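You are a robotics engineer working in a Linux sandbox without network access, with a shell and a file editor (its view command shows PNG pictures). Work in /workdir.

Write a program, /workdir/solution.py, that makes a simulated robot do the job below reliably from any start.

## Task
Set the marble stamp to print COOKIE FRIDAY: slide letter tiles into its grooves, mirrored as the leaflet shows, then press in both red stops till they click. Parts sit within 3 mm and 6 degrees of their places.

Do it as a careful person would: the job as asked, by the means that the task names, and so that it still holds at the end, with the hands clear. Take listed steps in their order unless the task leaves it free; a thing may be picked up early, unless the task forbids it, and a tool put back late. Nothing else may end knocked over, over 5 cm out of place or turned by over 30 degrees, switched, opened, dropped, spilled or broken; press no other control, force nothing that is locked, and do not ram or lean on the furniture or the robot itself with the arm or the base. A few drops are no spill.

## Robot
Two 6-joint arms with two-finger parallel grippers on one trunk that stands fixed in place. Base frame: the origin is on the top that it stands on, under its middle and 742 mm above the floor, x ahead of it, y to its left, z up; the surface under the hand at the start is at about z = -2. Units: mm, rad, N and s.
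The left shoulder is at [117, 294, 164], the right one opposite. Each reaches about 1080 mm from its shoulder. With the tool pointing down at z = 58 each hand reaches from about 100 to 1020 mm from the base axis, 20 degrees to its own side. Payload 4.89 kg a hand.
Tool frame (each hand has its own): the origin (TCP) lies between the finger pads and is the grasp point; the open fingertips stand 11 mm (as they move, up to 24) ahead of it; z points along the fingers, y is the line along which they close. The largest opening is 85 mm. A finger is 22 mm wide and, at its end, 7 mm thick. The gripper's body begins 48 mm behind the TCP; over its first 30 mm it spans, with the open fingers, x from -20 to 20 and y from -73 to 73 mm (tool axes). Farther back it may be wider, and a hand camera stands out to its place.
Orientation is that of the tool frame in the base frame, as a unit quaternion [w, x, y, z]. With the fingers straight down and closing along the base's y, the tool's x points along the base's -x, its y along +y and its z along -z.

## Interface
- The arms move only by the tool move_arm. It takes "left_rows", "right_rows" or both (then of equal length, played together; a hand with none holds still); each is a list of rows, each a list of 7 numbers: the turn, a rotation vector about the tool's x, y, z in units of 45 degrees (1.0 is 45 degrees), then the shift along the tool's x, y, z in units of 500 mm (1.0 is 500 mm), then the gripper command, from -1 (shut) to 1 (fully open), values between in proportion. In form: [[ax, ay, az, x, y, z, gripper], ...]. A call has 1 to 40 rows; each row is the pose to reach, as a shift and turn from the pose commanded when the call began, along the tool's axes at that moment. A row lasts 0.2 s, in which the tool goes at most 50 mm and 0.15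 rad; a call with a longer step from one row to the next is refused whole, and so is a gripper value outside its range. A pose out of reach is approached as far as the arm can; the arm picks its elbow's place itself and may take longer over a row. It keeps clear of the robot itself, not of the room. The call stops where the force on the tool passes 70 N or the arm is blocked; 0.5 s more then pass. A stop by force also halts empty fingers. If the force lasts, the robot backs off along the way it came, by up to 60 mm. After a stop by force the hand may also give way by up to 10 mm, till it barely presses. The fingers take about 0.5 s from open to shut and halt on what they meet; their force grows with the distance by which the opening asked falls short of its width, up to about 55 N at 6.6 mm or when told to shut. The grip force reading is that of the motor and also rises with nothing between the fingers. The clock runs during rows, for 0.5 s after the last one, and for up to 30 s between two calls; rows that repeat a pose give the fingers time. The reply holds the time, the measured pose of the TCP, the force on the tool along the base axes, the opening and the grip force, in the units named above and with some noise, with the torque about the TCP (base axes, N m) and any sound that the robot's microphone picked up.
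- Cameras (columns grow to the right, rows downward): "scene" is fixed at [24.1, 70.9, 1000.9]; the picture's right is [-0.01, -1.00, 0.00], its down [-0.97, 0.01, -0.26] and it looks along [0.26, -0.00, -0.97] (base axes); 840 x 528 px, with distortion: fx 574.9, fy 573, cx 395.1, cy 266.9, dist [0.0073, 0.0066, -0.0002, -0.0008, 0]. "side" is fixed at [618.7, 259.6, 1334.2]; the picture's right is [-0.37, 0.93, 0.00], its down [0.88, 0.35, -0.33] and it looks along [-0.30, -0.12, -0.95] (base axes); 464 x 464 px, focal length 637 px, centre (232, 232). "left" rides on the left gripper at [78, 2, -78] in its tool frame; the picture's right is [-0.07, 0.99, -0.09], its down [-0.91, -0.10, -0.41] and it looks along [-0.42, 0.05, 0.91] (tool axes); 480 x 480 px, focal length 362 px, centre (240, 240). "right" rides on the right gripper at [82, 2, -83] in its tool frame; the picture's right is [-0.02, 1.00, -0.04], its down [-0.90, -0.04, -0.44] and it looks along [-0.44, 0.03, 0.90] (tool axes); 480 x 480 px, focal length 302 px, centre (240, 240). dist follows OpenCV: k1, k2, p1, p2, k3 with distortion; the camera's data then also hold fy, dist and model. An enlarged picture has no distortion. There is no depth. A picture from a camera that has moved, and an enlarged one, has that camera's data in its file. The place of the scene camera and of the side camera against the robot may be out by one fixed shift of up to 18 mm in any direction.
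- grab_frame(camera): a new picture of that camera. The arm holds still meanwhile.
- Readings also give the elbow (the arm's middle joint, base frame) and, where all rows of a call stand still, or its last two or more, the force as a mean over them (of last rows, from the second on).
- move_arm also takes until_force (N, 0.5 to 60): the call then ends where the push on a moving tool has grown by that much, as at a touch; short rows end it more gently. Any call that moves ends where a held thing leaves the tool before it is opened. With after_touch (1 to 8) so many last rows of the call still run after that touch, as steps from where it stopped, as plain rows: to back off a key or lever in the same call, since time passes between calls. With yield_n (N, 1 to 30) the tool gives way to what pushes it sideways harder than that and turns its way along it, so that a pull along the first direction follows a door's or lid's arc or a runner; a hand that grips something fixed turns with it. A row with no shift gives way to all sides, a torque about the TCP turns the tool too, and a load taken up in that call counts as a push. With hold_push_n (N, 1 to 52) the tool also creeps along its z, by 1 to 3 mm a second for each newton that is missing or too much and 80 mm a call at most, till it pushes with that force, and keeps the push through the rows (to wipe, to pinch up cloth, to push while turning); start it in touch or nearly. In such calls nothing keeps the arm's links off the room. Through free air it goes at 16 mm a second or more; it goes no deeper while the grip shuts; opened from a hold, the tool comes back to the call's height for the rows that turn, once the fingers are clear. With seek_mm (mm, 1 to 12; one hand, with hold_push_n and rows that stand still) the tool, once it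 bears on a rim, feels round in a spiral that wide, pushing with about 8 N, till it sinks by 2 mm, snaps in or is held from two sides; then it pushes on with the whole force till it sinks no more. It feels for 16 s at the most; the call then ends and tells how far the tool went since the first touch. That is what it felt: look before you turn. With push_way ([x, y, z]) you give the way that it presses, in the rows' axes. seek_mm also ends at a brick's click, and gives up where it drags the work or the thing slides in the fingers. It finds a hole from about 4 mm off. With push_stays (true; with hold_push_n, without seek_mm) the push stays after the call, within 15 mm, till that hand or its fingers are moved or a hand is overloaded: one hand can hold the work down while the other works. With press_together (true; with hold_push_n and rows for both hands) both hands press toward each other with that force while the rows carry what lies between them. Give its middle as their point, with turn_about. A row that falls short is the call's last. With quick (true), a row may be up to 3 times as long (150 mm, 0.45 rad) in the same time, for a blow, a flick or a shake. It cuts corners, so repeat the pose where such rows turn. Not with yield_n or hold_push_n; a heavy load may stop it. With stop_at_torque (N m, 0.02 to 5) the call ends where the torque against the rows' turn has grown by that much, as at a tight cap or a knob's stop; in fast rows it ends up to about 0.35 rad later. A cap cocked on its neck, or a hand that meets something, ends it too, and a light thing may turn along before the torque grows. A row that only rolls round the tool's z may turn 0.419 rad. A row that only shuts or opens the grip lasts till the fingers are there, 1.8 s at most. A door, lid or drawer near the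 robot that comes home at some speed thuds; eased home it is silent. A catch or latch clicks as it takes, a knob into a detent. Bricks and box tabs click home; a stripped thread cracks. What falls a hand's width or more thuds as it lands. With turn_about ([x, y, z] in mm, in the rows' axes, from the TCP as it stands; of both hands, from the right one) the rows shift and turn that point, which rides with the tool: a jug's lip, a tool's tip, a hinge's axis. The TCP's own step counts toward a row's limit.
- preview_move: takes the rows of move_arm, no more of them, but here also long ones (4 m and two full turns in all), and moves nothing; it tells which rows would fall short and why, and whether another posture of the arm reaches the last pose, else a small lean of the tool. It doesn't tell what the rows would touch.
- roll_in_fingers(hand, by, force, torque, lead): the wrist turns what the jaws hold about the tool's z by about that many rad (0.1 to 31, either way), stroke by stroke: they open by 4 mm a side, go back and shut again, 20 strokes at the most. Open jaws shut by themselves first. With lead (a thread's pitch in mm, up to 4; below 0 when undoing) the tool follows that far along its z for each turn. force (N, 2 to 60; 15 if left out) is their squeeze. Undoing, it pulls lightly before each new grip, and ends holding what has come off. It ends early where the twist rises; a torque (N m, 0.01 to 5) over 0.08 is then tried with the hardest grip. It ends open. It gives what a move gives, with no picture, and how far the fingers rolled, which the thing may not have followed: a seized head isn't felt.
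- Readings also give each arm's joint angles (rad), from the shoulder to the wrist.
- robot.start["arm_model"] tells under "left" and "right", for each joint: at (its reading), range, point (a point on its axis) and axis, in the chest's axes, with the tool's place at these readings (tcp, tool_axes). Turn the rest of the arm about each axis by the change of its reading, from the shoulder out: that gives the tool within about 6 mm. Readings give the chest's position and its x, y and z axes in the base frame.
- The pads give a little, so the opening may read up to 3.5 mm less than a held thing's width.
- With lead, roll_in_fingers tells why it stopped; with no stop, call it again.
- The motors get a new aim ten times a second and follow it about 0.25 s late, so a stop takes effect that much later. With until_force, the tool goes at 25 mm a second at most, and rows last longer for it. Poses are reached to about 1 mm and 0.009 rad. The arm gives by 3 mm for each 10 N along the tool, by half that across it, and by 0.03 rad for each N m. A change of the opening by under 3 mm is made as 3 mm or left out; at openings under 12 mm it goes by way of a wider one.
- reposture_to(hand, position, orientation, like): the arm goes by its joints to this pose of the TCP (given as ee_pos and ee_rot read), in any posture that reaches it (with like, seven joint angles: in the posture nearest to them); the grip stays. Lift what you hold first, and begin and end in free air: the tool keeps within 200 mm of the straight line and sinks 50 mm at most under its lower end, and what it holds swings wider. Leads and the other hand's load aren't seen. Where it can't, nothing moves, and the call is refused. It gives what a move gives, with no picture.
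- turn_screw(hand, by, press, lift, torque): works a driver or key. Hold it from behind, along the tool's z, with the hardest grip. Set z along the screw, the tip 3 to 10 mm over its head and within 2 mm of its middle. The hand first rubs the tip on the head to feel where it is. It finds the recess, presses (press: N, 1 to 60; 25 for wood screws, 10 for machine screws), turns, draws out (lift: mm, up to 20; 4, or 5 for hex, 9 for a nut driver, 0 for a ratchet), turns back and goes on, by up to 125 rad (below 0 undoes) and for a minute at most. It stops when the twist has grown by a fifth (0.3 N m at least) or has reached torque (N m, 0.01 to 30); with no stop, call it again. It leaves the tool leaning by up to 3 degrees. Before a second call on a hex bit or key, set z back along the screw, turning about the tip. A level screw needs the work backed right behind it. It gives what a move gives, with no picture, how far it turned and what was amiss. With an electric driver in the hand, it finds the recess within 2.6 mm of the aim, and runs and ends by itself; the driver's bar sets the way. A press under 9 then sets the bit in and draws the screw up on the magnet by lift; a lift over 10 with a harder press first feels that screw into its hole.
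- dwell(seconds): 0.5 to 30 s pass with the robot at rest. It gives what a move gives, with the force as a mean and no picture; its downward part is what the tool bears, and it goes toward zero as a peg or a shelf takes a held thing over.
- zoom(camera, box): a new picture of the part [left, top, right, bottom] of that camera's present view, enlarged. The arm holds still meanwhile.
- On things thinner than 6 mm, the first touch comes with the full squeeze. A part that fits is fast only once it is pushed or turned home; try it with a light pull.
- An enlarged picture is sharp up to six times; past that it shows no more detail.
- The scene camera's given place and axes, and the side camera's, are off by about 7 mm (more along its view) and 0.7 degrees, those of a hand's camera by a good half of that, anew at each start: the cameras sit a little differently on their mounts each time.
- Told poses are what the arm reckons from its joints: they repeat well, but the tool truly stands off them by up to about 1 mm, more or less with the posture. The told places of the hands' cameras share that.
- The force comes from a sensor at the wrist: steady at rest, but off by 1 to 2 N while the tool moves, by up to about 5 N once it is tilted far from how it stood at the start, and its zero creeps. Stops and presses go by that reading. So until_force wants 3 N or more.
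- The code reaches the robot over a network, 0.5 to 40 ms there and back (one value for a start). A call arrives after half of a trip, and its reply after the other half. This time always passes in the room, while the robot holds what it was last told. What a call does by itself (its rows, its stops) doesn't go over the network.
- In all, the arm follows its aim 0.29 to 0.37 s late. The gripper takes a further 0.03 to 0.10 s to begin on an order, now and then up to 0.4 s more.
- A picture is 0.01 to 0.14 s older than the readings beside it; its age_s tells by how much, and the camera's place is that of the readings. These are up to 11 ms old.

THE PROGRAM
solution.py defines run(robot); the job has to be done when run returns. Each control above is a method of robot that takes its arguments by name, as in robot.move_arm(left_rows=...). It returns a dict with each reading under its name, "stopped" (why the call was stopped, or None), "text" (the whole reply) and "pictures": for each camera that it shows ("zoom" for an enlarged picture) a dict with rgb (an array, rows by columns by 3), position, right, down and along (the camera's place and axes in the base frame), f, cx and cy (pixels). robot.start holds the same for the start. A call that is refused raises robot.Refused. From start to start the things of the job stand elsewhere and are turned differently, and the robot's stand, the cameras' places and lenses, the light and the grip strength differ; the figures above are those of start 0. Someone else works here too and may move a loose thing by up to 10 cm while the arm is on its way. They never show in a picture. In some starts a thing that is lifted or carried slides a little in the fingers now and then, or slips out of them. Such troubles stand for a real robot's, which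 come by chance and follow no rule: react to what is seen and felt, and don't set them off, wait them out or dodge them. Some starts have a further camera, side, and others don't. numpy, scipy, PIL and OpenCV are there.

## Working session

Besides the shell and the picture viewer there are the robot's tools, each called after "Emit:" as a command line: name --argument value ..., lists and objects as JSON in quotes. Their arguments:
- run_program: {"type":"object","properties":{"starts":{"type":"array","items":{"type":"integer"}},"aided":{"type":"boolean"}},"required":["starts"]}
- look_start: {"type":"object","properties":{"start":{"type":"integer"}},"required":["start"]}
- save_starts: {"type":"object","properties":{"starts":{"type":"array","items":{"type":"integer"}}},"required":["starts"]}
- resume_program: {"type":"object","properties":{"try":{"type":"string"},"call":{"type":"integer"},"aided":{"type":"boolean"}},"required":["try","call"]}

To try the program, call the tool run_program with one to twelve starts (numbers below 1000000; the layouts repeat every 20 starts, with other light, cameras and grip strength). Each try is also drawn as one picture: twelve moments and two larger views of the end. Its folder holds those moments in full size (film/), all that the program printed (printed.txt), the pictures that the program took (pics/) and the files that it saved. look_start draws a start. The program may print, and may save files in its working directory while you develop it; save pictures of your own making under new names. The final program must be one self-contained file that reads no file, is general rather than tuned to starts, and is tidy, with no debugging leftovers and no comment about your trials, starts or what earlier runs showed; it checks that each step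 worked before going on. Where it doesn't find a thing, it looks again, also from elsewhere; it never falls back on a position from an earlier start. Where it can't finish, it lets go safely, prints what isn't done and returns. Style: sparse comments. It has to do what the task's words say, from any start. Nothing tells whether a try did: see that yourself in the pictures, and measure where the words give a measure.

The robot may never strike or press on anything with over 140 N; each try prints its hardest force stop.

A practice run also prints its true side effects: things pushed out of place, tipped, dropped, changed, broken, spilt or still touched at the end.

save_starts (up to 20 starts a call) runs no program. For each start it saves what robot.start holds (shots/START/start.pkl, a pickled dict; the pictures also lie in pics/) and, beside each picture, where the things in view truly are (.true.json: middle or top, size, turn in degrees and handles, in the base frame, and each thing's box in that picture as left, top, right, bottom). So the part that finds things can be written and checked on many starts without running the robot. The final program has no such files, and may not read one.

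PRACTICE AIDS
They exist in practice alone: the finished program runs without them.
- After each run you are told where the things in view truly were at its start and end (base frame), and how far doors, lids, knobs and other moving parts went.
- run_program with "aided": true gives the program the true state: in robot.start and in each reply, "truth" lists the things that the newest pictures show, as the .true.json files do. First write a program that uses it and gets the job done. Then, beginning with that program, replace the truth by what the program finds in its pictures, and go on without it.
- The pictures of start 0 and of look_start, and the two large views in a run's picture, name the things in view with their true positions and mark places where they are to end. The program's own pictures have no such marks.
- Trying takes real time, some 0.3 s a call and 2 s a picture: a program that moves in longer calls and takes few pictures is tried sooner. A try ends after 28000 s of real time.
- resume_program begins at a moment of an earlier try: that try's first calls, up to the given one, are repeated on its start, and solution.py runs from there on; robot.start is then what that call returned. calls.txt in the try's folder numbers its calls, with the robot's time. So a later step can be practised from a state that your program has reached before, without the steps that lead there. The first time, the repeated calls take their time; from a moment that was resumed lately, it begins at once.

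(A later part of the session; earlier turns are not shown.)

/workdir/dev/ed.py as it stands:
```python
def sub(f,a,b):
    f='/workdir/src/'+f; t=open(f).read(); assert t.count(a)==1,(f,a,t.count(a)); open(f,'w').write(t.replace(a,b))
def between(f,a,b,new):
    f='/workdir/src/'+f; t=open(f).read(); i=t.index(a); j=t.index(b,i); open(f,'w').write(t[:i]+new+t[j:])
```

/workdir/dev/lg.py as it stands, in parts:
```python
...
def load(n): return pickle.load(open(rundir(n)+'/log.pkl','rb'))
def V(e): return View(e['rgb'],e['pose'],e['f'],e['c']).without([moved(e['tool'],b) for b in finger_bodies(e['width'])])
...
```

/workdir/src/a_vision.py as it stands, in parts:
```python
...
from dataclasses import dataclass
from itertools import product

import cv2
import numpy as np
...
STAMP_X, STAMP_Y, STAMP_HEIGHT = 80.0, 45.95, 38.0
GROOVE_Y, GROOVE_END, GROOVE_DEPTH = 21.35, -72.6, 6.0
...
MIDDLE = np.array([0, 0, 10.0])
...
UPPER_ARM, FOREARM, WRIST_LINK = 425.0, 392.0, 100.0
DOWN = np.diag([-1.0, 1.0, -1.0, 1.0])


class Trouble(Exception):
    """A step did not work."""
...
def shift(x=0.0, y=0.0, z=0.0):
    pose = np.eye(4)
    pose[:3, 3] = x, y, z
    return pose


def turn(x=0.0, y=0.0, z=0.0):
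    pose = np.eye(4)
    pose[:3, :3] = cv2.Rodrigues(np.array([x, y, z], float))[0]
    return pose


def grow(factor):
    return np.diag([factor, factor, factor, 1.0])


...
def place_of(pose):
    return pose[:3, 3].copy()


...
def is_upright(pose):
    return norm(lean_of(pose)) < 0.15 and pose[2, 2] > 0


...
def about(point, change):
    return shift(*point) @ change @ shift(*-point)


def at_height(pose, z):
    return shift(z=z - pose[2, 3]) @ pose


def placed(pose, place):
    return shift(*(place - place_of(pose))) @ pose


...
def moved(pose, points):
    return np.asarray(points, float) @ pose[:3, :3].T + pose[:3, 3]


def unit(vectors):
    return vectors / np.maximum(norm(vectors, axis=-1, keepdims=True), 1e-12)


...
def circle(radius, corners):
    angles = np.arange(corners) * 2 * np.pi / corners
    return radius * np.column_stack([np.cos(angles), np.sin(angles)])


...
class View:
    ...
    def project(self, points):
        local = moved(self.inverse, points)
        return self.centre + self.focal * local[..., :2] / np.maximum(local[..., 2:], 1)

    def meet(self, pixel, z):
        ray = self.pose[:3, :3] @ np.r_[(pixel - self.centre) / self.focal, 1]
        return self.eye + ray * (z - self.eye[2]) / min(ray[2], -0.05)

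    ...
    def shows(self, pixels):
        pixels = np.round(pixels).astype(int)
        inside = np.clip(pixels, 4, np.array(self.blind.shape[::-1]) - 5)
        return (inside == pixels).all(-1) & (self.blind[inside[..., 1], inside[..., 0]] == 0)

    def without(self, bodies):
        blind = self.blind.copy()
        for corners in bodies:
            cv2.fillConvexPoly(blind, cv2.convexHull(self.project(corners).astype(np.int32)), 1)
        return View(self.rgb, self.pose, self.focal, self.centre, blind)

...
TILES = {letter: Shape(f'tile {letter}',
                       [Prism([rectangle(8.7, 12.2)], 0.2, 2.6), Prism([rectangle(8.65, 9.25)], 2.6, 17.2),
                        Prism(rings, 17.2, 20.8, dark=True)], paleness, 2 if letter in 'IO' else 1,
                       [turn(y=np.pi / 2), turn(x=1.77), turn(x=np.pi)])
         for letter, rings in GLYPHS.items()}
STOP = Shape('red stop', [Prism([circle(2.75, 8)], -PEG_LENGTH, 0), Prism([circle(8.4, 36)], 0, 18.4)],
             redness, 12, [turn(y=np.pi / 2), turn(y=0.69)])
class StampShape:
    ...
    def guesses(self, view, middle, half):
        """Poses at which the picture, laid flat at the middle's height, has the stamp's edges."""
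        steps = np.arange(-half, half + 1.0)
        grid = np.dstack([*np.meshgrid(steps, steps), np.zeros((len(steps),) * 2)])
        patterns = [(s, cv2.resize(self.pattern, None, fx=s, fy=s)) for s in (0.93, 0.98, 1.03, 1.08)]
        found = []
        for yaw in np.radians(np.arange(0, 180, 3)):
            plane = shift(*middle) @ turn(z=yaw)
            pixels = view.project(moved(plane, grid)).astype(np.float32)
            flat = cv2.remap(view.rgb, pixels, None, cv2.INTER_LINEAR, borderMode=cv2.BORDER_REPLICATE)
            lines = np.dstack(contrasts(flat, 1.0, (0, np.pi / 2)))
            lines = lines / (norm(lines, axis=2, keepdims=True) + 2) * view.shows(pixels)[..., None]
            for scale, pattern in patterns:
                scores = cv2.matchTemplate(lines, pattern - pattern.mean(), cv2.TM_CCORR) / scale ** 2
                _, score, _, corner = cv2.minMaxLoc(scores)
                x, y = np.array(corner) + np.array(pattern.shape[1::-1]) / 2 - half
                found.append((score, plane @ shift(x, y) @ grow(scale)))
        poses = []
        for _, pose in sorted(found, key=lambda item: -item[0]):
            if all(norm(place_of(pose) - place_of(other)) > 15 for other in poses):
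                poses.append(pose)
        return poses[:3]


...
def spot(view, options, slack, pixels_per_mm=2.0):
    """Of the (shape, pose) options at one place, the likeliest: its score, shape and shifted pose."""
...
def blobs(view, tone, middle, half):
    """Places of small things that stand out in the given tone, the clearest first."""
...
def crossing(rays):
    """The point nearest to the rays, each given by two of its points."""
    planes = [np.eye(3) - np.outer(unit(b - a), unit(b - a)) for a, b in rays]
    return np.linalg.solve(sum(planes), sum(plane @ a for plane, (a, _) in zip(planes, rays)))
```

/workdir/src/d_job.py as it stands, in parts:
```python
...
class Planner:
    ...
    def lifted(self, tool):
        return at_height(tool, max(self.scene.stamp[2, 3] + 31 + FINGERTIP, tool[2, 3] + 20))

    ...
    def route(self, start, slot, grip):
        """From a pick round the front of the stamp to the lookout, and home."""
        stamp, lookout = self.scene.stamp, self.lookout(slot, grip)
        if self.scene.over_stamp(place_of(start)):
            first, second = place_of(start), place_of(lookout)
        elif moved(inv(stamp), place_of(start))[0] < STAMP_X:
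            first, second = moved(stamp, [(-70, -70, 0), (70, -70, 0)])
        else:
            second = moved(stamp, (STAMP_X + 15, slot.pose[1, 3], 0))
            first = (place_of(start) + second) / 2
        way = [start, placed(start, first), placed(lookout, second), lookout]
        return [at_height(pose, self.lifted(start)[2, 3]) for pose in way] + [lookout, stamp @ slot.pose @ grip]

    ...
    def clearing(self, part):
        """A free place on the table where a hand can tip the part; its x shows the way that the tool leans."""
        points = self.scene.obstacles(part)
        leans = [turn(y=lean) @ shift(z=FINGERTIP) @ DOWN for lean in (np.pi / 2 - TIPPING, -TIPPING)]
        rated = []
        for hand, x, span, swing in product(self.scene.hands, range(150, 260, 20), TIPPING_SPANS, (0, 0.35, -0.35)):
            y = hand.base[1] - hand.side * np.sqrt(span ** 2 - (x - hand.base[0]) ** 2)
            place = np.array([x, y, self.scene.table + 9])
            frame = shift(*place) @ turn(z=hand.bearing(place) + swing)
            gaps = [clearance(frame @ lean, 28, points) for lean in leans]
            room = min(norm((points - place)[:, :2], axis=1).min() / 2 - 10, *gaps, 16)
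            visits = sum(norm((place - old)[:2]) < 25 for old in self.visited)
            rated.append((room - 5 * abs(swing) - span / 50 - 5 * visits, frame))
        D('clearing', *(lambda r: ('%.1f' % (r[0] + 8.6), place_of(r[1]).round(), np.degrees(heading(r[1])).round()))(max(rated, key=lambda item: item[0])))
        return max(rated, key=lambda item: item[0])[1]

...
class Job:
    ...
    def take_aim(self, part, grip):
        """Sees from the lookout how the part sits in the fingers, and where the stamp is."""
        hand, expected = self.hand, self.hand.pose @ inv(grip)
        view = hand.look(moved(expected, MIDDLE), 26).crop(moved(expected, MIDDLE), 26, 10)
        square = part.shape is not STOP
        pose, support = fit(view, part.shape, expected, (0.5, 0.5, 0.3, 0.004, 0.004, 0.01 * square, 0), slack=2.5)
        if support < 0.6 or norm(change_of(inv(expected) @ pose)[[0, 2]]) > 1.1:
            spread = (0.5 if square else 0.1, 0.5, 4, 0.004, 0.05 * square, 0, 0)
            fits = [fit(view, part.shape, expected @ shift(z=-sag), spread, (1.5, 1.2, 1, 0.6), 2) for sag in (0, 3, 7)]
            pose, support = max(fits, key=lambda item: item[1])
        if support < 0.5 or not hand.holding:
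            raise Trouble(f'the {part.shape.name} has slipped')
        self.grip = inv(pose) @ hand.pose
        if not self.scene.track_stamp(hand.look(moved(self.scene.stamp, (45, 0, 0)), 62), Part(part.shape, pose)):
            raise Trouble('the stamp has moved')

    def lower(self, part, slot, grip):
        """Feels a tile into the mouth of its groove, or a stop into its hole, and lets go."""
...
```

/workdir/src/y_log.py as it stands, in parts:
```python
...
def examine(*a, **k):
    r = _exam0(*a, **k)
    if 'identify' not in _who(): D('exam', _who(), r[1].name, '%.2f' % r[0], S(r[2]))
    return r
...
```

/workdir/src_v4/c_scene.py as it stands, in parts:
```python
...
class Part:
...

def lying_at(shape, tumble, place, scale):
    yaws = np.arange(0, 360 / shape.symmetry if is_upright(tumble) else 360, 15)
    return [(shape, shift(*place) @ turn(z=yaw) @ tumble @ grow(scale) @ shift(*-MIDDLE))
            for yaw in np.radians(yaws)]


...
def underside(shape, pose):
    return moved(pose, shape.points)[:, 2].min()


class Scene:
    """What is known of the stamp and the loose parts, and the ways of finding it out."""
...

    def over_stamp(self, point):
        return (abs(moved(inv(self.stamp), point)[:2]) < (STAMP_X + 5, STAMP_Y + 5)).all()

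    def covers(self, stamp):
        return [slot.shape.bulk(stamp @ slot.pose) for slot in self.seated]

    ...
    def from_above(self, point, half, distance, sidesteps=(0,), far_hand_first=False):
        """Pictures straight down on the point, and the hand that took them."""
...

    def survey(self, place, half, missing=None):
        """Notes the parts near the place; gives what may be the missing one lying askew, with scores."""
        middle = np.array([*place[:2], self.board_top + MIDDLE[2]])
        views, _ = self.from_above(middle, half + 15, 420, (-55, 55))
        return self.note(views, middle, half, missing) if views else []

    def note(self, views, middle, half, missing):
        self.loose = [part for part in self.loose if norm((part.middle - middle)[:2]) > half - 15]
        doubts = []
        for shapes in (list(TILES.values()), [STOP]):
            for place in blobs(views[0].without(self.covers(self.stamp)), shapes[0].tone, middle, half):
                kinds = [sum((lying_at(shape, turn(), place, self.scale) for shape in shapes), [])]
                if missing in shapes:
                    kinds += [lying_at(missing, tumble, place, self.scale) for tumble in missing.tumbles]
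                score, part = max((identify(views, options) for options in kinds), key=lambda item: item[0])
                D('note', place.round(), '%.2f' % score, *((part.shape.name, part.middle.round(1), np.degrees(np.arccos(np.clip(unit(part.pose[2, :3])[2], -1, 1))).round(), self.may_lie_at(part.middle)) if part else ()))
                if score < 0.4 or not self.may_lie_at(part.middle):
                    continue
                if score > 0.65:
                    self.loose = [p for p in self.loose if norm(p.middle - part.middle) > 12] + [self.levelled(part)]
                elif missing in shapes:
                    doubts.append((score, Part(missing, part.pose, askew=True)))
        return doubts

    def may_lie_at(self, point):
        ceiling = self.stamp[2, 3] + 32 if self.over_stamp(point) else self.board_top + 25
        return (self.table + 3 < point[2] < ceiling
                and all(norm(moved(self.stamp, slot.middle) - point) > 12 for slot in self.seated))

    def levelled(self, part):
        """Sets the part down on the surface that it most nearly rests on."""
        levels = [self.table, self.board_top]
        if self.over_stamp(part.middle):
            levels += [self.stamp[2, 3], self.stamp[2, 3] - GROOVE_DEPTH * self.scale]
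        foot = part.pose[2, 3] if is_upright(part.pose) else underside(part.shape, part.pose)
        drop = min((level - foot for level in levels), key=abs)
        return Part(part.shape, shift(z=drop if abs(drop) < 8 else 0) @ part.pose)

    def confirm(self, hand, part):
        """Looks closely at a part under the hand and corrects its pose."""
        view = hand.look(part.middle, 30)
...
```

```bash
cd /workdir && export OMP_NUM_THREADS=1 && cat > dev/e1.py <<'E'
from ed import sub, between
f='c_scene.py'
between(f,'def identify(','def underside(','''def located(views, shape, pose, sightings):
    """The part at the place that its poses in the views point to, and how well it matches there."""
    middle = crossing([(view.eye, moved(seen, MIDDLE)) for view, seen in zip(views, sightings)])
    pose = shift(*(middle - moved(pose, MIDDLE))) @ pose
    return np.mean([spot(view, [(shape, pose)], 1.5)[0] for view in views]), Part(shape, pose)


def identify(views, options):
    """The likeliest of the ways in which a part may rest at one place, with its score."""
    _, shape, pose = spot(views[0], options, 7, 1.5)
    scores, shapes, poses = zip(*[examine(view, shape, pose, 9) for view in views])
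    return located(views, shapes[np.argmax(scores)], poses[np.argmax(scores)], poses)


def identify_askew(views, shape, pose):
    """Tips a resting pose till it matches best, for a part that leans on something."""
    for step in (0.3, 0.2, 0.12, 0.06):
        tips = [about(moved(pose, MIDDLE), turn(*tip)) for tip in product((0, -step, step), repeat=3)]
        _, _, pose = spot(views[0], [(shape, tip @ pose) for tip in tips], 4)
    return located(views, shape, pose, [spot(view, [(shape, pose)], 9)[2] for view in views])


''')
E
python3 dev/e1.py; cat > dev/t12.py <<'E'
from lg import *
def D(*a): pass
def scene_of(p):
    sc=Scene([]); sc.stamp=p['stamp']; sc.boards=p['boards']; sc.seated=[Part(STOP if l=='stop' else TILES[l],q) for l,q in p['seated']]; return sc
def level(sc,view,place):
    px=view.project(place)
    for z,ok in ((sc.stamp[2,3]-3,sc.over_stamp),(sc.board_top,lambda q:any(cv2.pointPolygonTest(b[:,:2].astype(np.float32),tuple(q[:2]),False)>0 for b in sc.boards)),(sc.table,lambda q:True)):
        q=view.meet(px,z+10)
        if ok(q): return q
if __name__=='__main__':
  R=[]
  for fn in sorted(glob.glob('v/pairs/*')):
    p=pickle.load(open(fn,'rb')); sc=scene_of(p); views=[V(e) for e in p['views']]
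    if not fn.split('/')[-1].startswith(('016','024')): continue
    odd=[t for t in p['odd'] if 'tile' in t['name']]
    miss=TILES[odd[0]['name'].split()[1].upper()] if odd else TILES['K']
    for shapes,missing in ((list(TILES.values()),miss),([STOP],STOP)):
        B=blobs(views[0].without(sc.covers(sc.stamp)),shapes[0].tone,p['point'],p['half']); nb=0
        for place in B:
            place=level(sc,views[0],place)
            t=min(p['truth'],key=lambda t:norm(np.array(t['centre'])-place)); t=t if norm(np.array(t['centre'])-place)<16 and ('stop' in t['name'])==(missing is STOP) else None
            if t and t not in p['odd']:
                nb+=1
                if nb>2: continue
            shown=all(v.shows(v.project(place+np.c_[circle(14,8),np.zeros(8)])).all() for v in views)
            kinds=[sum((lying_at(s,turn(),place,sc.scale) for s in shapes),[])]+[lying_at(missing,tu,place,sc.scale) for tu in missing.tumbles]
            r=[identify(views,o) for o in kinds]
            a=[identify_askew(views,missing,q.pose) for s,q in r] if max(s for s,q in r)<0.9 and shown else []
            f=lambda s,q:(round(s,2),q.shape.name[-1],q.middle.round(),round(np.degrees(np.arccos(np.clip(unit(q.pose[2,:3])[2],-1,1)))))
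            R.append((fn[8:-4],missing is STOP,place.round(),t,shown,[f(*x) for x in r],[f(*x) for x in a]))
  pickle.dump(R,open('v/R.pkl','wb'))
E
time python3 dev/t12.py; cat > dev/t13.py <<'E'
import pickle,numpy as np
R=pickle.load(open('v/R.pkl','rb')); good=[]; err=[]
for fn,stop,place,t,shown,r,a in R:
    if not shown: continue
    b=max(r,key=lambda x:x[0]); ab=max(a,key=lambda x:x[0]) if a else None
    if t and abs(b[3]-t['tilt'])<5 and b[0]>.88 and (stop or b[1].lower()==t['name'].split()[1]): good.append((b[0],b[0]-sorted(x[0] for x in r)[-2])); err.append(b[2]-t['centre']); continue
    if not t and (max(b[0],ab[0] if ab else 0)<.62 or b[1] in 'LTU' and b[3]==0 and b[0]>.88): continue
    print(fn,'S' if stop else 'T',place,(t['name'].split()[1],t['tilt'],t['centre'][2]) if t else None,[float(x[0]) for x in r],b[1],b[2][2],ab and (float(ab[0]),ab[2].tolist(),ab[3]))
print(len(R),len(good),np.percentile(good,[0,5,50],axis=0).T, np.abs(err).max(0))
E
python3 dev/t13.py
```

```text
016-14_0092 T [ 137. -112.    1.] ('e', 0, 2.0) [0.83, 0.49, 0.5, 0.55] E 3.0 (0.83, [140.0, -109.0, 3.0], 0)
016-14_0136 T [ 312. -280.   15.] None [0.49, 0.55, 0.57, 0.45] K 17.0 (0.64, [312.0, -281.0, 17.0], 85)
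016-14_0191 T [ 426. -312.   15.] ('t', 0, 15.0) [0.87, 0.79, 0.8, 0.74] T 15.0 (0.81, [427.0, -311.0, 13.0], 93)
016-14_0191 T [ 348. -284.   15.] ('r', 0, 15.0) [0.77, 0.59, 0.54, 0.59] R 15.0 (0.67, [345.0, -284.0, 15.0], 3)
016-14_0247 T [ 340. -211.   15.] ('o', 0, 15.0) [0.88, 0.67, 0.59, 0.71] O 15.0 (0.72, [340.0, -210.0, 0.0], 175)
016-14_0247 T [ 382. -217.   15.] ('d', 0, 15.0) [0.87, 0.65, 0.55, 0.68] D 15.0 (0.69, [382.0, -215.0, 4.0], 166)
016-14_0247 T [ 312. -282.   15.] None [0.44, 0.62, 0.54, 0.41] K 18.0 (0.72, [308.0, -279.0, 6.0], 62)
016-14_0341 T [ 139. -113.    1.] None [0.28, 0.63, 0.63, 0.53] K 3.0 (0.66, [139.0, -106.0, 10.0], 79)
016-14_0341 S [ 140. -111.    1.] ('stop', 0, 4.0) [0.78, 0.71, 0.74] p 5.0 (0.87, [140.0, -110.0, 6.0], 14)
016-14_0397 S [ 140. -113.    1.] ('stop', 90, 0.0) [0.88, 0.84, 0.88] p -3.0 (0.88, [139.0, -113.0, -1.0], 5)
016-14_0481 S [ 143. -110.    1.] ('stop', 90, 0.0) [0.88, 0.83, 0.86] p -2.0 (0.87, [143.0, -108.0, 1.0], 101)
016-14_0523 S [ 142. -113.    1.] ('stop', 90, 0.0) [0.88, 0.83, 0.87] p -3.0 (0.87, [141.0, -113.0, 3.0], 8)
016-9_0061 T [288. 168.   3.] None [0.27, 0.49, 0.49, 0.6] K -16.0 (0.62, [292.0, 173.0, -12.0], 170)
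016-9_0061 T [185. 255.  17.] None [0.43, 0.56, 0.43, 0.31] K 24.0 (0.7, [184.0, 257.0, 16.0], 55)
016-9_0131 T [158. -10.   3.] ('e', 0, 4.0) [0.83, 0.58, 0.57, 0.65] E 5.0 (0.83, [159.0, -11.0, 5.0], 0)
016-9_0291 T [ 193. -186.   17.] ('u', 0, 17.0) [0.82, 0.55, 0.52, 0.61] U 19.0 (0.65, [195.0, -188.0, 10.0], 159)
016-9_0291 T [ 192. -157.   17.] None [0.32, 0.63, 0.5, 0.31] K 32.0 (0.64, [207.0, -148.0, 37.0], 82)
016-9_0460 T [ 193. -186.   17.] ('u', 0, 17.0) [0.82, 0.54, 0.51, 0.61] U 17.0 (0.63, [195.0, -188.0, 7.0], 166)
024-103_0053 T [ 136. -204.   20.] None [0.55, 0.56, 0.29, 0.22] K 34.0 (0.66, [136.0, -207.0, 23.0], 81)
024-103_0062 T [297. 304.  20.] ('i', 0, 20.0) [0.88, 0.75, 0.74, 0.75] I 20.0 (0.76, [298.0, 307.0, 17.0], 89)
024-103_0081 T [204.  49.   5.] ('e', 0, 6.0) [0.88, 0.66, 0.67, 0.72] E 7.0 (0.88, [205.0, 54.0, 7.0], 0)
024-103_0131 T [308. 208.  20.] ('a', 0, 20.0) [0.88, 0.66, 0.7, 0.66] A 21.0 (0.73, [308.0, 210.0, 25.0], 19)
024-103_0355 T [330.   2.  41.] ('k', 0, 38.0) [0.84, 0.77, 0.78, 0.74] K 35.0 (0.83, [333.0, 2.0, 37.0], 3)
024-103_0355 T [425.  16.   5.] None [0.45, 0.56, 0.45, 0.52] K 13.0 (0.64, [421.0, 15.0, -14.0], 71)
024-103_0355 T [448.  62.   5.] None [0.16, 0.32, 0.26, 0.46] K -10.0 (0.65, [427.0, 63.0, 6.0], 80)
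024-103_0397 T [316.  -7.  41.] ('o', 0, 45.0) [0.85, 0.65, 0.69, 0.73] O 47.0 (0.85, [317.0, -8.0, 47.0], 0)
024-103_0397 T [411. -83.   5.] None [0.29, 0.64, 0.6, 0.64] O 2.0 (0.74, [419.0, -86.0, 12.0], 64)
024-103_0397 T [438.  64.   5.] None [0.41, 0.56, 0.48, 0.51] O -4.0 (0.62, [432.0, 64.0, 9.0], 137)
024-103_0397 S [448. -65.   5.] None [0.52, 0.45, 0.48] p -24.0 (0.62, [459.0, -74.0, -48.0], 11)
024-103_0434 T [150.  81.   5.] ('o', 0, 6.0) [0.87, 0.64, 0.65, 0.75] O 6.0 (0.87, [150.0, 83.0, 6.0], 0)
024-103_0576 T [424.  22.   5.] None [0.44, 0.49, 0.46, 0.56] O 2.0 (0.62, [430.0, 10.0, -13.0], 57)
024-103_0576 T [411. -83.   5.] None [0.31, 0.64, 0.6, 0.63] O 5.0 (0.74, [419.0, -86.0, 11.0], 64)
024-103_0652 T [149.  -3.   5.] ('o', 0, 6.0) [0.86, 0.67, 0.69, 0.71] O 4.0 (0.85, [152.0, -3.0, 6.0], 3)
024-103_0657 T [425.  14.   5.] None [0.47, 0.57, 0.44, 0.54] K 10.0 (0.64, [420.0, 17.0, -2.0], 79)
024-103_0657 T [215.  71.   5.] None [-0.02, 0.6, 0.25, 0.61] K 23.0 (0.66, [215.0, 75.0, 19.0], 150)
024-103_0663 T [ 109. -199.   20.] None [0.37, 0.53, 0.44, 0.5] K -5.0 (0.66, [104.0, -201.0, -1.0], 79)
024-103_0762 T [411. -79.   5.] None [0.38, 0.61, 0.58, 0.6] Y 16.0 (0.7, [419.0, -88.0, 9.0], 62)
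024-103_1173 T [ 162. -157.   20.] None [0.87, 0.6, 0.54, 0.6] U 21.0 (0.62, [163.0, -157.0, 18.0], 168)
024-103_1392 S [189.  91.   5.] ('stop', 0, 8.0) [0.87, 0.72, 0.72] p 9.0 (0.89, [188.0, 90.0, 13.0], 9)
024-103_1450 T [150.  79.   5.] None [0.43, 0.75, 0.75, 0.65] K -4.0 (0.77, [152.0, 76.0, 6.0], 75)
024-103_1516 T [ 162. -154.   20.] ('u', 0, 20.0) [0.85, 0.64, 0.54, 0.68] U 22.0 (0.67, [160.0, -156.0, 20.0], 96)
024-108_0061 T [226. 171.  19.] ('i', 0, 20.0) [0.82, 0.75, 0.76, 0.7] I 20.0 (0.76, [228.0, 170.0, 12.0], 93)
024-108_0061 T [324. 144.   4.] None [0.22, 0.42, 0.42, 0.59] K -3.0 (0.65, [335.0, 150.0, -14.0], 150)
024-108_0061 T [203. 237.  19.] None [0.45, 0.63, 0.57, 0.43] K 28.0 (0.73, [203.0, 240.0, 19.0], 58)
024-108_0084 T [ 285. -214.   19.] ('o', 0, 20.0) [0.84, 0.63, 0.58, 0.67] O 21.0 (0.69, [282.0, -214.0, 15.0], 154)
024-108_0084 T [ 390. -242.    4.] ('e', 0, 6.0) [0.69, 0.45, 0.47, 0.5] E 7.0 (0.71, [395.0, -242.0, 7.0], 9)
024-108_0134 T [239.  31.   4.] ('i', 0, 6.0) [0.86, 0.73, 0.68, 0.74] I 5.0 (0.87, [242.0, 31.0, 7.0], 3)
024-108_0239 T [188. -58.   4.] ('y', 0, 6.0) [0.88, 0.67, 0.65, 0.72] Y 6.0 (0.88, [188.0, -60.0, 6.0], 3)
024-108_0255 T [188. -57.   4.] ('y', 0, 6.0) [0.87, 0.75, 0.68, 0.74] Y 5.0 (0.86, [189.0, -59.0, 5.0], 3)
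024-108_0309 T [466.  78.   4.] None [0.44, 0.6, 0.54, 0.6] K 3.0 (0.67, [465.0, 105.0, -10.0], 109)
024-108_0315 T [ 284. -214.   19.] ('o', 0, 20.0) [0.88, 0.65, 0.63, 0.66] O 21.0 (0.72, [288.0, -214.0, 11.0], 148)
024-108_0315 T [ 226. -298.   19.] None [0.44, 0.66, 0.6, 0.49] Y 26.0 (0.72, [230.0, -294.0, 22.0], 73)
024-108_0320 T [ 285. -217.   19.] ('o', 0, 20.0) [0.86, 0.64, 0.54, 0.7] O 19.0 (0.7, [283.0, -214.0, 14.0], 124)
024-108_0326 T [309. 244.  19.] ('c', 0, 20.0) [0.85, 0.7, 0.67, 0.68] C 19.0 (0.73, [313.0, 248.0, 17.0], 31)
024-108_0326 T [202. 240.  19.] None [0.45, 0.51, 0.47, 0.33] K 17.0 (0.63, [203.0, 241.0, 25.0], 53)
024-108_0326 T [204. 129.   4.] None [0.3, 0.58, 0.53, 0.62] K -7.0 (0.63, [201.0, 138.0, -7.0], 148)
024-108_0331 T [325. 193.  19.] ('t', 0, 20.0) [0.87, 0.8, 0.81, 0.76] T 19.0 (0.82, [326.0, 194.0, 13.0], 109)
024-108_0331 T [451. 217.   4.] None [0.51, 0.57, 0.56, 0.58] K -2.0 (0.62, [449.0, 213.0, 2.0], 104)
024-108_0331 T [457. 142.   4.] None [0.35, 0.59, 0.54, 0.63] K 18.0 (0.66, [460.0, 133.0, 21.0], 162)
024-108_0331 T [344.  83.  41.] None [0.15, 0.42, 0.45, 0.47] K 34.0 (0.62, [329.0, 62.0, 29.0], 156)
024-108_0331 T [325. 145.   4.] None [0.25, 0.5, 0.52, 0.57] K -6.0 (0.63, [329.0, 154.0, -13.0], 61)
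024-108_0337 T [ 172. -289.    4.] None [0.34, 0.24, 0.27, 0.33] L 27.0 (0.62, [177.0, -296.0, 10.0], 137)
024-108_0342 T [ 251. -361.   19.] ('k', 0, 20.0) [0.88, 0.59, 0.59, 0.68] K 20.0 (0.89, [247.0, -358.0, 20.0], 3)
024-108_0342 T [ 462. -298.    4.] None [0.43, 0.49, 0.46, 0.44] K 13.0 (0.63, [463.0, -305.0, 5.0], 61)
024-108_0348 T [256. 308.  19.] ('f', 0, 20.0) [0.81, 0.67, 0.62, 0.66] F 19.0 (0.68, [255.0, 305.0, 19.0], 0)
024-108_0348 T [145. 337.   4.] None [0.33, 0.57, 0.53, 0.59] K -27.0 (0.7, [143.0, 336.0, -26.0], 151)
024-108_0353 T [321. 325.  19.] ('d', 0, 20.0) [0.8, 0.57, 0.54, 0.68] D 20.0 (0.69, [318.0, 328.0, 17.0], 168)
024-108_0368 T [545. 175.   4.] None [0.28, 0.57, 0.55, 0.65] K 46.0 (0.69, [527.0, 167.0, 65.0], 97)
024-108_0368 T [491. 153.   4.] None [0.34, 0.49, 0.48, 0.52] K 5.0 (0.63, [492.0, 139.0, 8.0], 66)
024-109_0052 T [ 252. -314.   17.] ('f', 0, 17.0) [0.8, 0.61, 0.65, 0.57] F 17.0 (0.64, [255.0, -314.0, 14.0], 101)
024-109_0061 T [210. 315.  17.] ('i', 0, 17.0) [0.88, 0.75, 0.75, 0.76] I 19.0 (0.76, [210.0, 316.0, 19.0], 109)
024-109_0120 T [148.  32.   3.] ('e', 0, 4.0) [0.88, 0.66, 0.69, 0.73] E 5.0 (0.88, [150.0, 32.0, 5.0], 0)
024-109_0167 T [308.  -7.  36.] ('i', 0, 34.0) [0.76, 0.7, 0.75, 0.62] I 41.0 (0.75, [307.0, -6.0, 34.0], 14)
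024-109_0265 T [ 289. -200.   17.] ('y', 0, 17.0) [0.8, 0.69, 0.65, 0.61] Y 18.0 (0.68, [290.0, -199.0, 14.0], 90)
024-109_0265 T [ 256. -167.   17.] ('c', 0, 17.0) [0.76, 0.54, 0.51, 0.49] C 17.0 (0.66, [257.0, -168.0, 17.0], 3)
024-109_0329 T [144.  25.   3.] ('o', 0, 4.0) [0.88, 0.67, 0.67, 0.75] O 5.0 (0.88, [148.0, 25.0, 5.0], 0)
024-109_0340 T [ 169. -236.   17.] None [0.25, 0.45, 0.4, 0.53] K -35.0 (0.63, [168.0, -245.0, -35.0], 159)
024-109_0347 T [ 436. -138.    3.] None [0.36, 0.54, 0.5, 0.6] K 5.0 (0.66, [418.0, -141.0, 3.0], 150)
024-109_0347 T [ 308. -234.   17.] ('l', 0, 17.0) [0.82, 0.66, 0.64, 0.62] L 17.0 (0.68, [307.0, -236.0, 16.0], 107)
024-109_0347 T [ 287. -200.   17.] ('y', 0, 17.0) [0.84, 0.7, 0.63, 0.67] Y 17.0 (0.7, [291.0, -199.0, 15.0], 92)
024-109_0347 T [ 196. -186.   17.] None [0.82, 0.5, 0.46, 0.52] U 16.0 (0.53, [196.0, -186.0, 12.0], 163)
024-109_0353 T [210. 314.  17.] ('i', 0, 17.0) [0.42, 0.27, 0.34, 0.35] I 39.0 (0.39, [207.0, 309.0, 30.0], 169)
024-109_0353 T [194. 199.  17.] ('r', 0, 17.0) [0.15, 0.23, 0.21, 0.4] K 61.0 (0.43, [188.0, 197.0, 62.0], 159)
024-109_0353 S [182. 258.  17.] ('stop', 0, 14.0) [0.39, 0.35, 0.37] p 51.0 (0.41, [176.0, 246.0, 84.0], 8)
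024-110_0052 T [ 416. -334.   23.] ('l', 0, 24.0) [0.88, 0.63, 0.68, 0.66] L 24.0 (0.68, [414.0, -336.0, 22.0], 109)
024-110_0052 T [ 420. -285.   23.] ('y', 0, 24.0) [0.87, 0.62, 0.64, 0.63] Y 24.0 (0.65, [420.0, -283.0, 21.0], 106)
024-110_0061 T [375. 176.  23.] ('t', 0, 24.0) [0.86, 0.78, 0.75, 0.72] T 21.0 (0.78, [373.0, 179.0, 20.0], 84)
024-110_0061 T [297. 305.  23.] ('k', 0, 24.0) [0.84, 0.55, 0.56, 0.62] K 23.0 (0.84, [298.0, 309.0, 23.0], 0)
024-110_0082 T [390. -49.  45.] ('e', 21, 46.0) [0.3, 0.54, 0.47, 0.42] E 19.0 (0.54, [396.0, -50.0, 25.0], 66)
024-110_0106 T [389. -49.  45.] ('e', 21, 46.0) [0.59, 0.59, 0.54, 0.48] E 49.0 (0.85, [383.0, -48.0, 44.0], 21)
024-110_0106 T [374. 125.   8.] None [0.32, 0.4, 0.34, 0.47] E 18.0 (0.62, [404.0, 116.0, 11.0], 149)
024-110_0106 T [357. 125.   8.] None [0.38, 0.64, 0.37, 0.58] E 10.0 (0.71, [349.0, 106.0, 20.0], 79)
024-110_0113 T [ 323. -241.   23.] ('u', 0, 24.0) [0.84, 0.45, 0.51, 0.56] U 23.0 (0.57, [325.0, -242.0, 11.0], 169)
024-110_0118 T [ 508. -106.    8.] None [0.4, 0.56, 0.55, 0.62] K 19.0 (0.64, [503.0, -117.0, 16.0], 69)
024-110_0118 T [ 420. -285.   23.] ('y', 0, 24.0) [0.82, 0.6, 0.58, 0.59] Y 24.0 (0.6, [420.0, -280.0, 29.0], 90)
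024-110_0118 T [ 374. -258.   23.] ('f', 0, 24.0) [0.77, 0.54, 0.54, 0.53] F 24.0 (0.58, [373.0, -261.0, 24.0], 3)
024-110_0124 T [253. 180.  23.] ('i', 0, 24.0) [0.87, 0.72, 0.66, 0.74] I 24.0 (0.76, [252.0, 183.0, 22.0], 77)
024-110_0124 T [297. 304.  23.] ('k', 0, 24.0) [0.88, 0.64, 0.58, 0.64] K 23.0 (0.88, [298.0, 308.0, 23.0], 0)
024-110_0129 T [374. 177.  23.] ('t', 0, 24.0) [0.81, 0.76, 0.76, 0.68] T 23.0 (0.78, [376.0, 178.0, 19.0], 91)
024-110_0129 T [321. 153.  23.] ('i', 0, 24.0) [0.79, 0.68, 0.64, 0.65] I 23.0 (0.69, [323.0, 155.0, 18.0], 87)
024-110_0129 T [532. 198.   8.] None [0.2, 0.54, 0.53, 0.54] K 11.0 (0.65, [524.0, 188.0, 28.0], 67)
024-110_0129 T [391. 129.   8.] None [0.55, 0.58, 0.55, 0.61] K -20.0 (0.72, [400.0, 123.0, -8.0], 133)
024-110_0135 T [ 346. -383.   23.] ('o', 0, 24.0) [0.84, 0.36, 0.39, 0.42] O 22.0 (0.53, [351.0, -379.0, 22.0], 19)
024-110_0135 T [ 280. -369.   23.] ('r', 0, 24.0) [0.8, 0.39, 0.28, 0.4] R 23.0 (0.62, [281.0, -364.0, 23.0], 0)
024-110_0140 T [ 420. -284.   23.] ('y', 0, 24.0) [0.82, 0.61, 0.59, 0.58] Y 25.0 (0.62, [420.0, -282.0, 23.0], 106)
024-110_0140 T [ 417. -333.   23.] ('l', 0, 24.0) [0.82, 0.63, 0.64, 0.61] L 25.0 (0.67, [415.0, -336.0, 22.0], 108)
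024-110_0146 T [295. 304.  23.] ('k', 0, 24.0) [0.79, 0.55, 0.49, 0.6] K 22.0 (0.8, [298.0, 308.0, 22.0], 3)
024-110_0151 T [384. 287.  23.] ('d', 0, 24.0) [0.69, 0.48, 0.27, 0.39] D 23.0 (0.53, [385.0, 294.0, 10.0], 82)
024-110_0253 T [ 512. -110.    8.] None [0.43, 0.47, 0.45, 0.53] K -0.0 (0.62, [505.0, -111.0, 15.0], 134)
392 102 [[0.89  0.89  0.945]
 [0.01  0.05  0.125]] [3. 4. 6.]
real	4m46.214s
user	5m10.371s
sys	0m6.718s
```

```bash
cd /workdir && export OMP_NUM_THREADS=1 && cat > dev/e1.py <<'E'
from ed import sub, between
f='c_scene.py'
between(f,'def lying_at(','def underside(','''def lying_at(shape, tumble, frame):
    yaws = np.arange(0, 360 / shape.symmetry if is_upright(tumble) else 360, 15)
    return [(shape, frame @ turn(z=yaw) @ tumble @ shift(*-MIDDLE)) for yaw in np.radians(yaws)]


def located(views, sightings):
    """The mean score of the sightings, and the best of them at the place that they all point to."""
    scores, shapes, poses = zip(*sightings)
    best = np.argmax(scores)
    middle = crossing([(view.eye, moved(pose, MIDDLE)) for view, pose in zip(views, poses)])
    return np.mean(scores), Part(shapes[best], shift(*(middle - moved(poses[best], MIDDLE))) @ poses[best])


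def identify(views, options):
    """The likeliest of the ways in which a part may rest at one place, with its score."""
    _, shape, pose = spot(views[0], options, 9, 1.5)
    return located(views, [examine(view, shape, pose, 12) for view in views])


def identify_askew(views, options):
    """The same for a part that leans on something: the pose is tipped till it matches best."""
    for step in (0.3, 0.2, 0.12, 0.06):
        _, shape, pose = spot(views[0], options, 9)
        options = [(shape, about(moved(pose, MIDDLE), turn(*tip)) @ pose)
                   for tip in product((0, -step, step), repeat=3)]
    return located(views, [spot(view, options, 12) for view in views])


''')
between(f,'    def survey(self','    def levelled(','''    def survey(self, place, half, missing=None):
        """Notes the parts near the place; only the missing one is also looked for on its other faces."""
        middle = np.array([*place[:2], self.board_top + MIDDLE[2]])
        views, _ = self.from_above(middle, half + 25, 420, (-55, 55))
        return self.note(views, middle, half, missing) if views else []

    def note(self, views, middle, half, missing):
        """Gives the things that may be the missing part, though they match it poorly, with their scores."""
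        self.loose = [part for part in self.loose if norm((part.middle - middle)[:2]) > half - 15]
        clear, doubts = views[0].without(self.covers(self.stamp)), []
        for shapes in ([STOP], list(TILES.values())):
            for blob in blobs(clear, shapes[0].tone, middle, half):
                place = self.resting_place(clear, blob)
                ring = place + np.column_stack([circle(15, 8), np.zeros(8)])
                if (any(norm(part.middle - place) < 13 for part in self.loose)
                        or not all(view.shows(view.project(ring)).all() for view in views)):
                    continue
                score, part = self.recognise(views, shapes, shift(*place) @ grow(self.scale), missing)
                D('note', place.round(), '%.2f' % score, *((part.shape.name, part.middle.round(1), np.degrees(np.arccos(np.clip(unit(part.pose[2, :3])[2], -1, 1))).round(), 'askew' * part.askew) if part else ()))
                if part and part.askew and score < 0.8:
                    doubts.append((score, part))
                elif part and all(norm(other.middle - part.middle) > 12 for other in self.loose):
                    self.loose.append(part)
        return doubts

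    def recognise(self, views, shapes, frame, missing):
        score, part = identify(views, sum((lying_at(shape, turn(), frame) for shape in shapes), []))
        tumbles, needed = missing.tumbles if missing in shapes else [], 0.65
        if tumbles and (missing is STOP or score < needed):
            lying = [identify(views, lying_at(missing, tumble, frame)) for tumble in tumbles]
            score, part = max((score, part), *lying, key=first)
            needed = 0.65 if missing is STOP else 0.86
        if score > needed and self.may_lie_at(part.middle):
            return score, self.levelled(part)
        if tumbles:
            score, part = max((identify_askew(views, lying_at(missing, tumble, frame))
                               for tumble in [turn(), *tumbles]), key=first)
            if score > 0.66 and self.may_lie_at(part.middle):
                return score, Part(missing, part.pose, askew=True)
        return 0.0, None

    def resting_place(self, view, blob):
        """Where the middle of a part that is seen at the blob would be."""
        on_stamp, on_board, on_table = (view.meet(view.project(blob), level + MIDDLE[2])
                                        for level in (self.stamp[2, 3] - 3, self.board_top, self.table))
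        return on_stamp if self.over_stamp(on_stamp) else on_board if self.over_board(on_board) else on_table

    def may_lie_at(self, point):
        """Leaves out the ground behind the stamp, where the leaflet stands with its pictures of parts."""
        low, high = self.table + 3, self.board_top + 25
        if self.over_stamp(point):
            high = self.stamp[2, 3] + 32
        if self.over_stamp(point, -3):
            low = self.stamp[2, 3] - GROOVE_DEPTH
        x, y, _ = point - place_of(self.stamp)
        return (low < point[2] < high and (x < 105 or abs(y) > 170 and self.over_board(point, 110))
                and all(norm(moved(self.stamp, slot.middle) - point) > 12 for slot in self.seated))

''')
sub(f,'''    def over_stamp(self, point):
        return (abs(moved(inv(self.stamp), point)[:2]) < (STAMP_X + 5, STAMP_Y + 5)).all()
''','''    def over_stamp(self, point, margin=5):
        return (abs(moved(inv(self.stamp), point)[:2]) - margin < (STAMP_X, STAMP_Y)).all()

    def over_board(self, point, margin=0):
        return any(cv2.pointPolygonTest(board[:, :2].astype(np.float32), point[:2].tolist(), True) > -margin
                   for board in self.boards)
''')
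import re
for f in ('a_vision.py','c_scene.py','d_job.py'):
    p='/workdir/src/'+f; t=open(p).read()
    t=t.replace('key=lambda item: item[0]','key=first').replace('key=lambda item: item[1]','key=second').replace('key=lambda item: -item[0]','key=first, reverse=True')
    open(p,'w').write(t)
sub('a_vision.py','from itertools import product\n','from itertools import product\nfrom operator import itemgetter\n')
sub('a_vision.py','DOWN = np.diag([-1.0, 1.0, -1.0, 1.0])\n','DOWN = np.diag([-1.0, 1.0, -1.0, 1.0])\n\nfirst, second = itemgetter(0), itemgetter(1)\n')
f='d_job.py'
between(f,'        if self.scene.over_stamp(place_of(start)):','        return [at_height(pose, self.lifted(start)','''        if self.scene.over_stamp(place_of(start)):
            early, late = place_of(start), place_of(lookout)
        elif moved(inv(stamp), place_of(start))[0] < STAMP_X:
            early, late = moved(stamp, [(-70, -70, 0), (70, -70, 0)])
        else:
            late = moved(stamp, (STAMP_X + 15, slot.pose[1, 3], 0))
            early = (place_of(start) + late) / 2
        way = [start, placed(start, early), placed(lookout, late), lookout]
''')
E
python3 dev/e1.py; grep -n "first\b\|second\b" src/[a-d]_*.py | grep -v "key=" | cut -c1-140; cat > dev/t12.py <<'E'
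from lg import *
def D(*a): pass
def scene_of(p):
    sc=Scene([]); sc.stamp=p['stamp']; sc.boards=p['boards']; sc.seated=[Part(STOP if l=='stop' else TILES[l],q) for l,q in p['seated']]; return sc
tilt=lambda q:round(np.degrees(np.arccos(np.clip(unit(q.pose[2,:3])[2],-1,1))))
if __name__=='__main__':
  n=0
  for fn in sorted(sum((glob.glob('v/pairs/%s*'%a) for a in sys.argv[1:]),[])):
    p=pickle.load(open(fn,'rb')); sc=scene_of(p); views=[V(e) for e in p['views']]
    o=p['odd'][0]['name'] if p['odd'] else 'letter k tile'; miss=STOP if 'stop' in o else TILES[o.split()[1].upper()]
    doubts=sc.note(views,p['point'],p['half'],miss); out=[]
    for s,q in [(1,q) for q in sc.loose]+doubts:
        t=min(p['truth'],key=lambda t:norm(np.array(t['centre'])-q.middle)); hit=norm(np.array(t['centre'])-q.middle)<9
        if hit and s==1 and not q.askew and abs(tilt(q)-t['tilt'])<6 and (q.shape is STOP and 'stop' in t['name'] or q.shape.name[-1].lower()==t['name'].split()[1]): n+=1
        elif hit or q.shape.name[-1] not in 'LTU' or tilt(q): out.append('%s %s t%d %s%s true %s'%(q.shape.name[-1],q.middle.round(),tilt(q),'askew'*q.askew,' %.2f'%s*(s<1),(t['name'].split()[1],t['tilt']) if hit else None))
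    for t in p['truth']:
        c=np.array(t['centre'])
        if norm(c[:2]-p['point'][:2])<p['half']-35 and all(norm(c-q.middle)>9 for q in sc.loose) and all(norm(moved(sc.stamp,s.middle)-c)>8 for s in sc.seated): out.append('MISS %s t%d'%(t['name'].split()[1],t['tilt']))
    if out: print(fn[8:-4],' | '.join(out),flush=True)
  print(n,'right')
E
time python3 dev/t12.py 016 024
```

```text
src/a_vision.py:63:first, second = itemgetter(0), itemgetter(1)
src/a_vision.py:517:    """Places of small things that stand out in the given tone, the clearest first."""
src/c_scene.py:95:    def from_above(self, point, half, distance, sidesteps=(0,), far_hand_first=False):
src/d_job.py:424:        for far_hand_first in (False, True):
src/d_job.py:425:            for view in scene.from_above(place_of(scene.stamp), 100, 280, (0,), far_hand_first)[0]:Traceback (most recent call last):
  File "/workdir/dev/t12.py", line 11, in <module>
    doubts=sc.note(views,p['point'],p['half'],miss); out=[]
  File "<string>", line 986, in note
NameError: name 'D' is not defined

real	0m0.474s
user	0m0.445s
sys	0m0.044s
```

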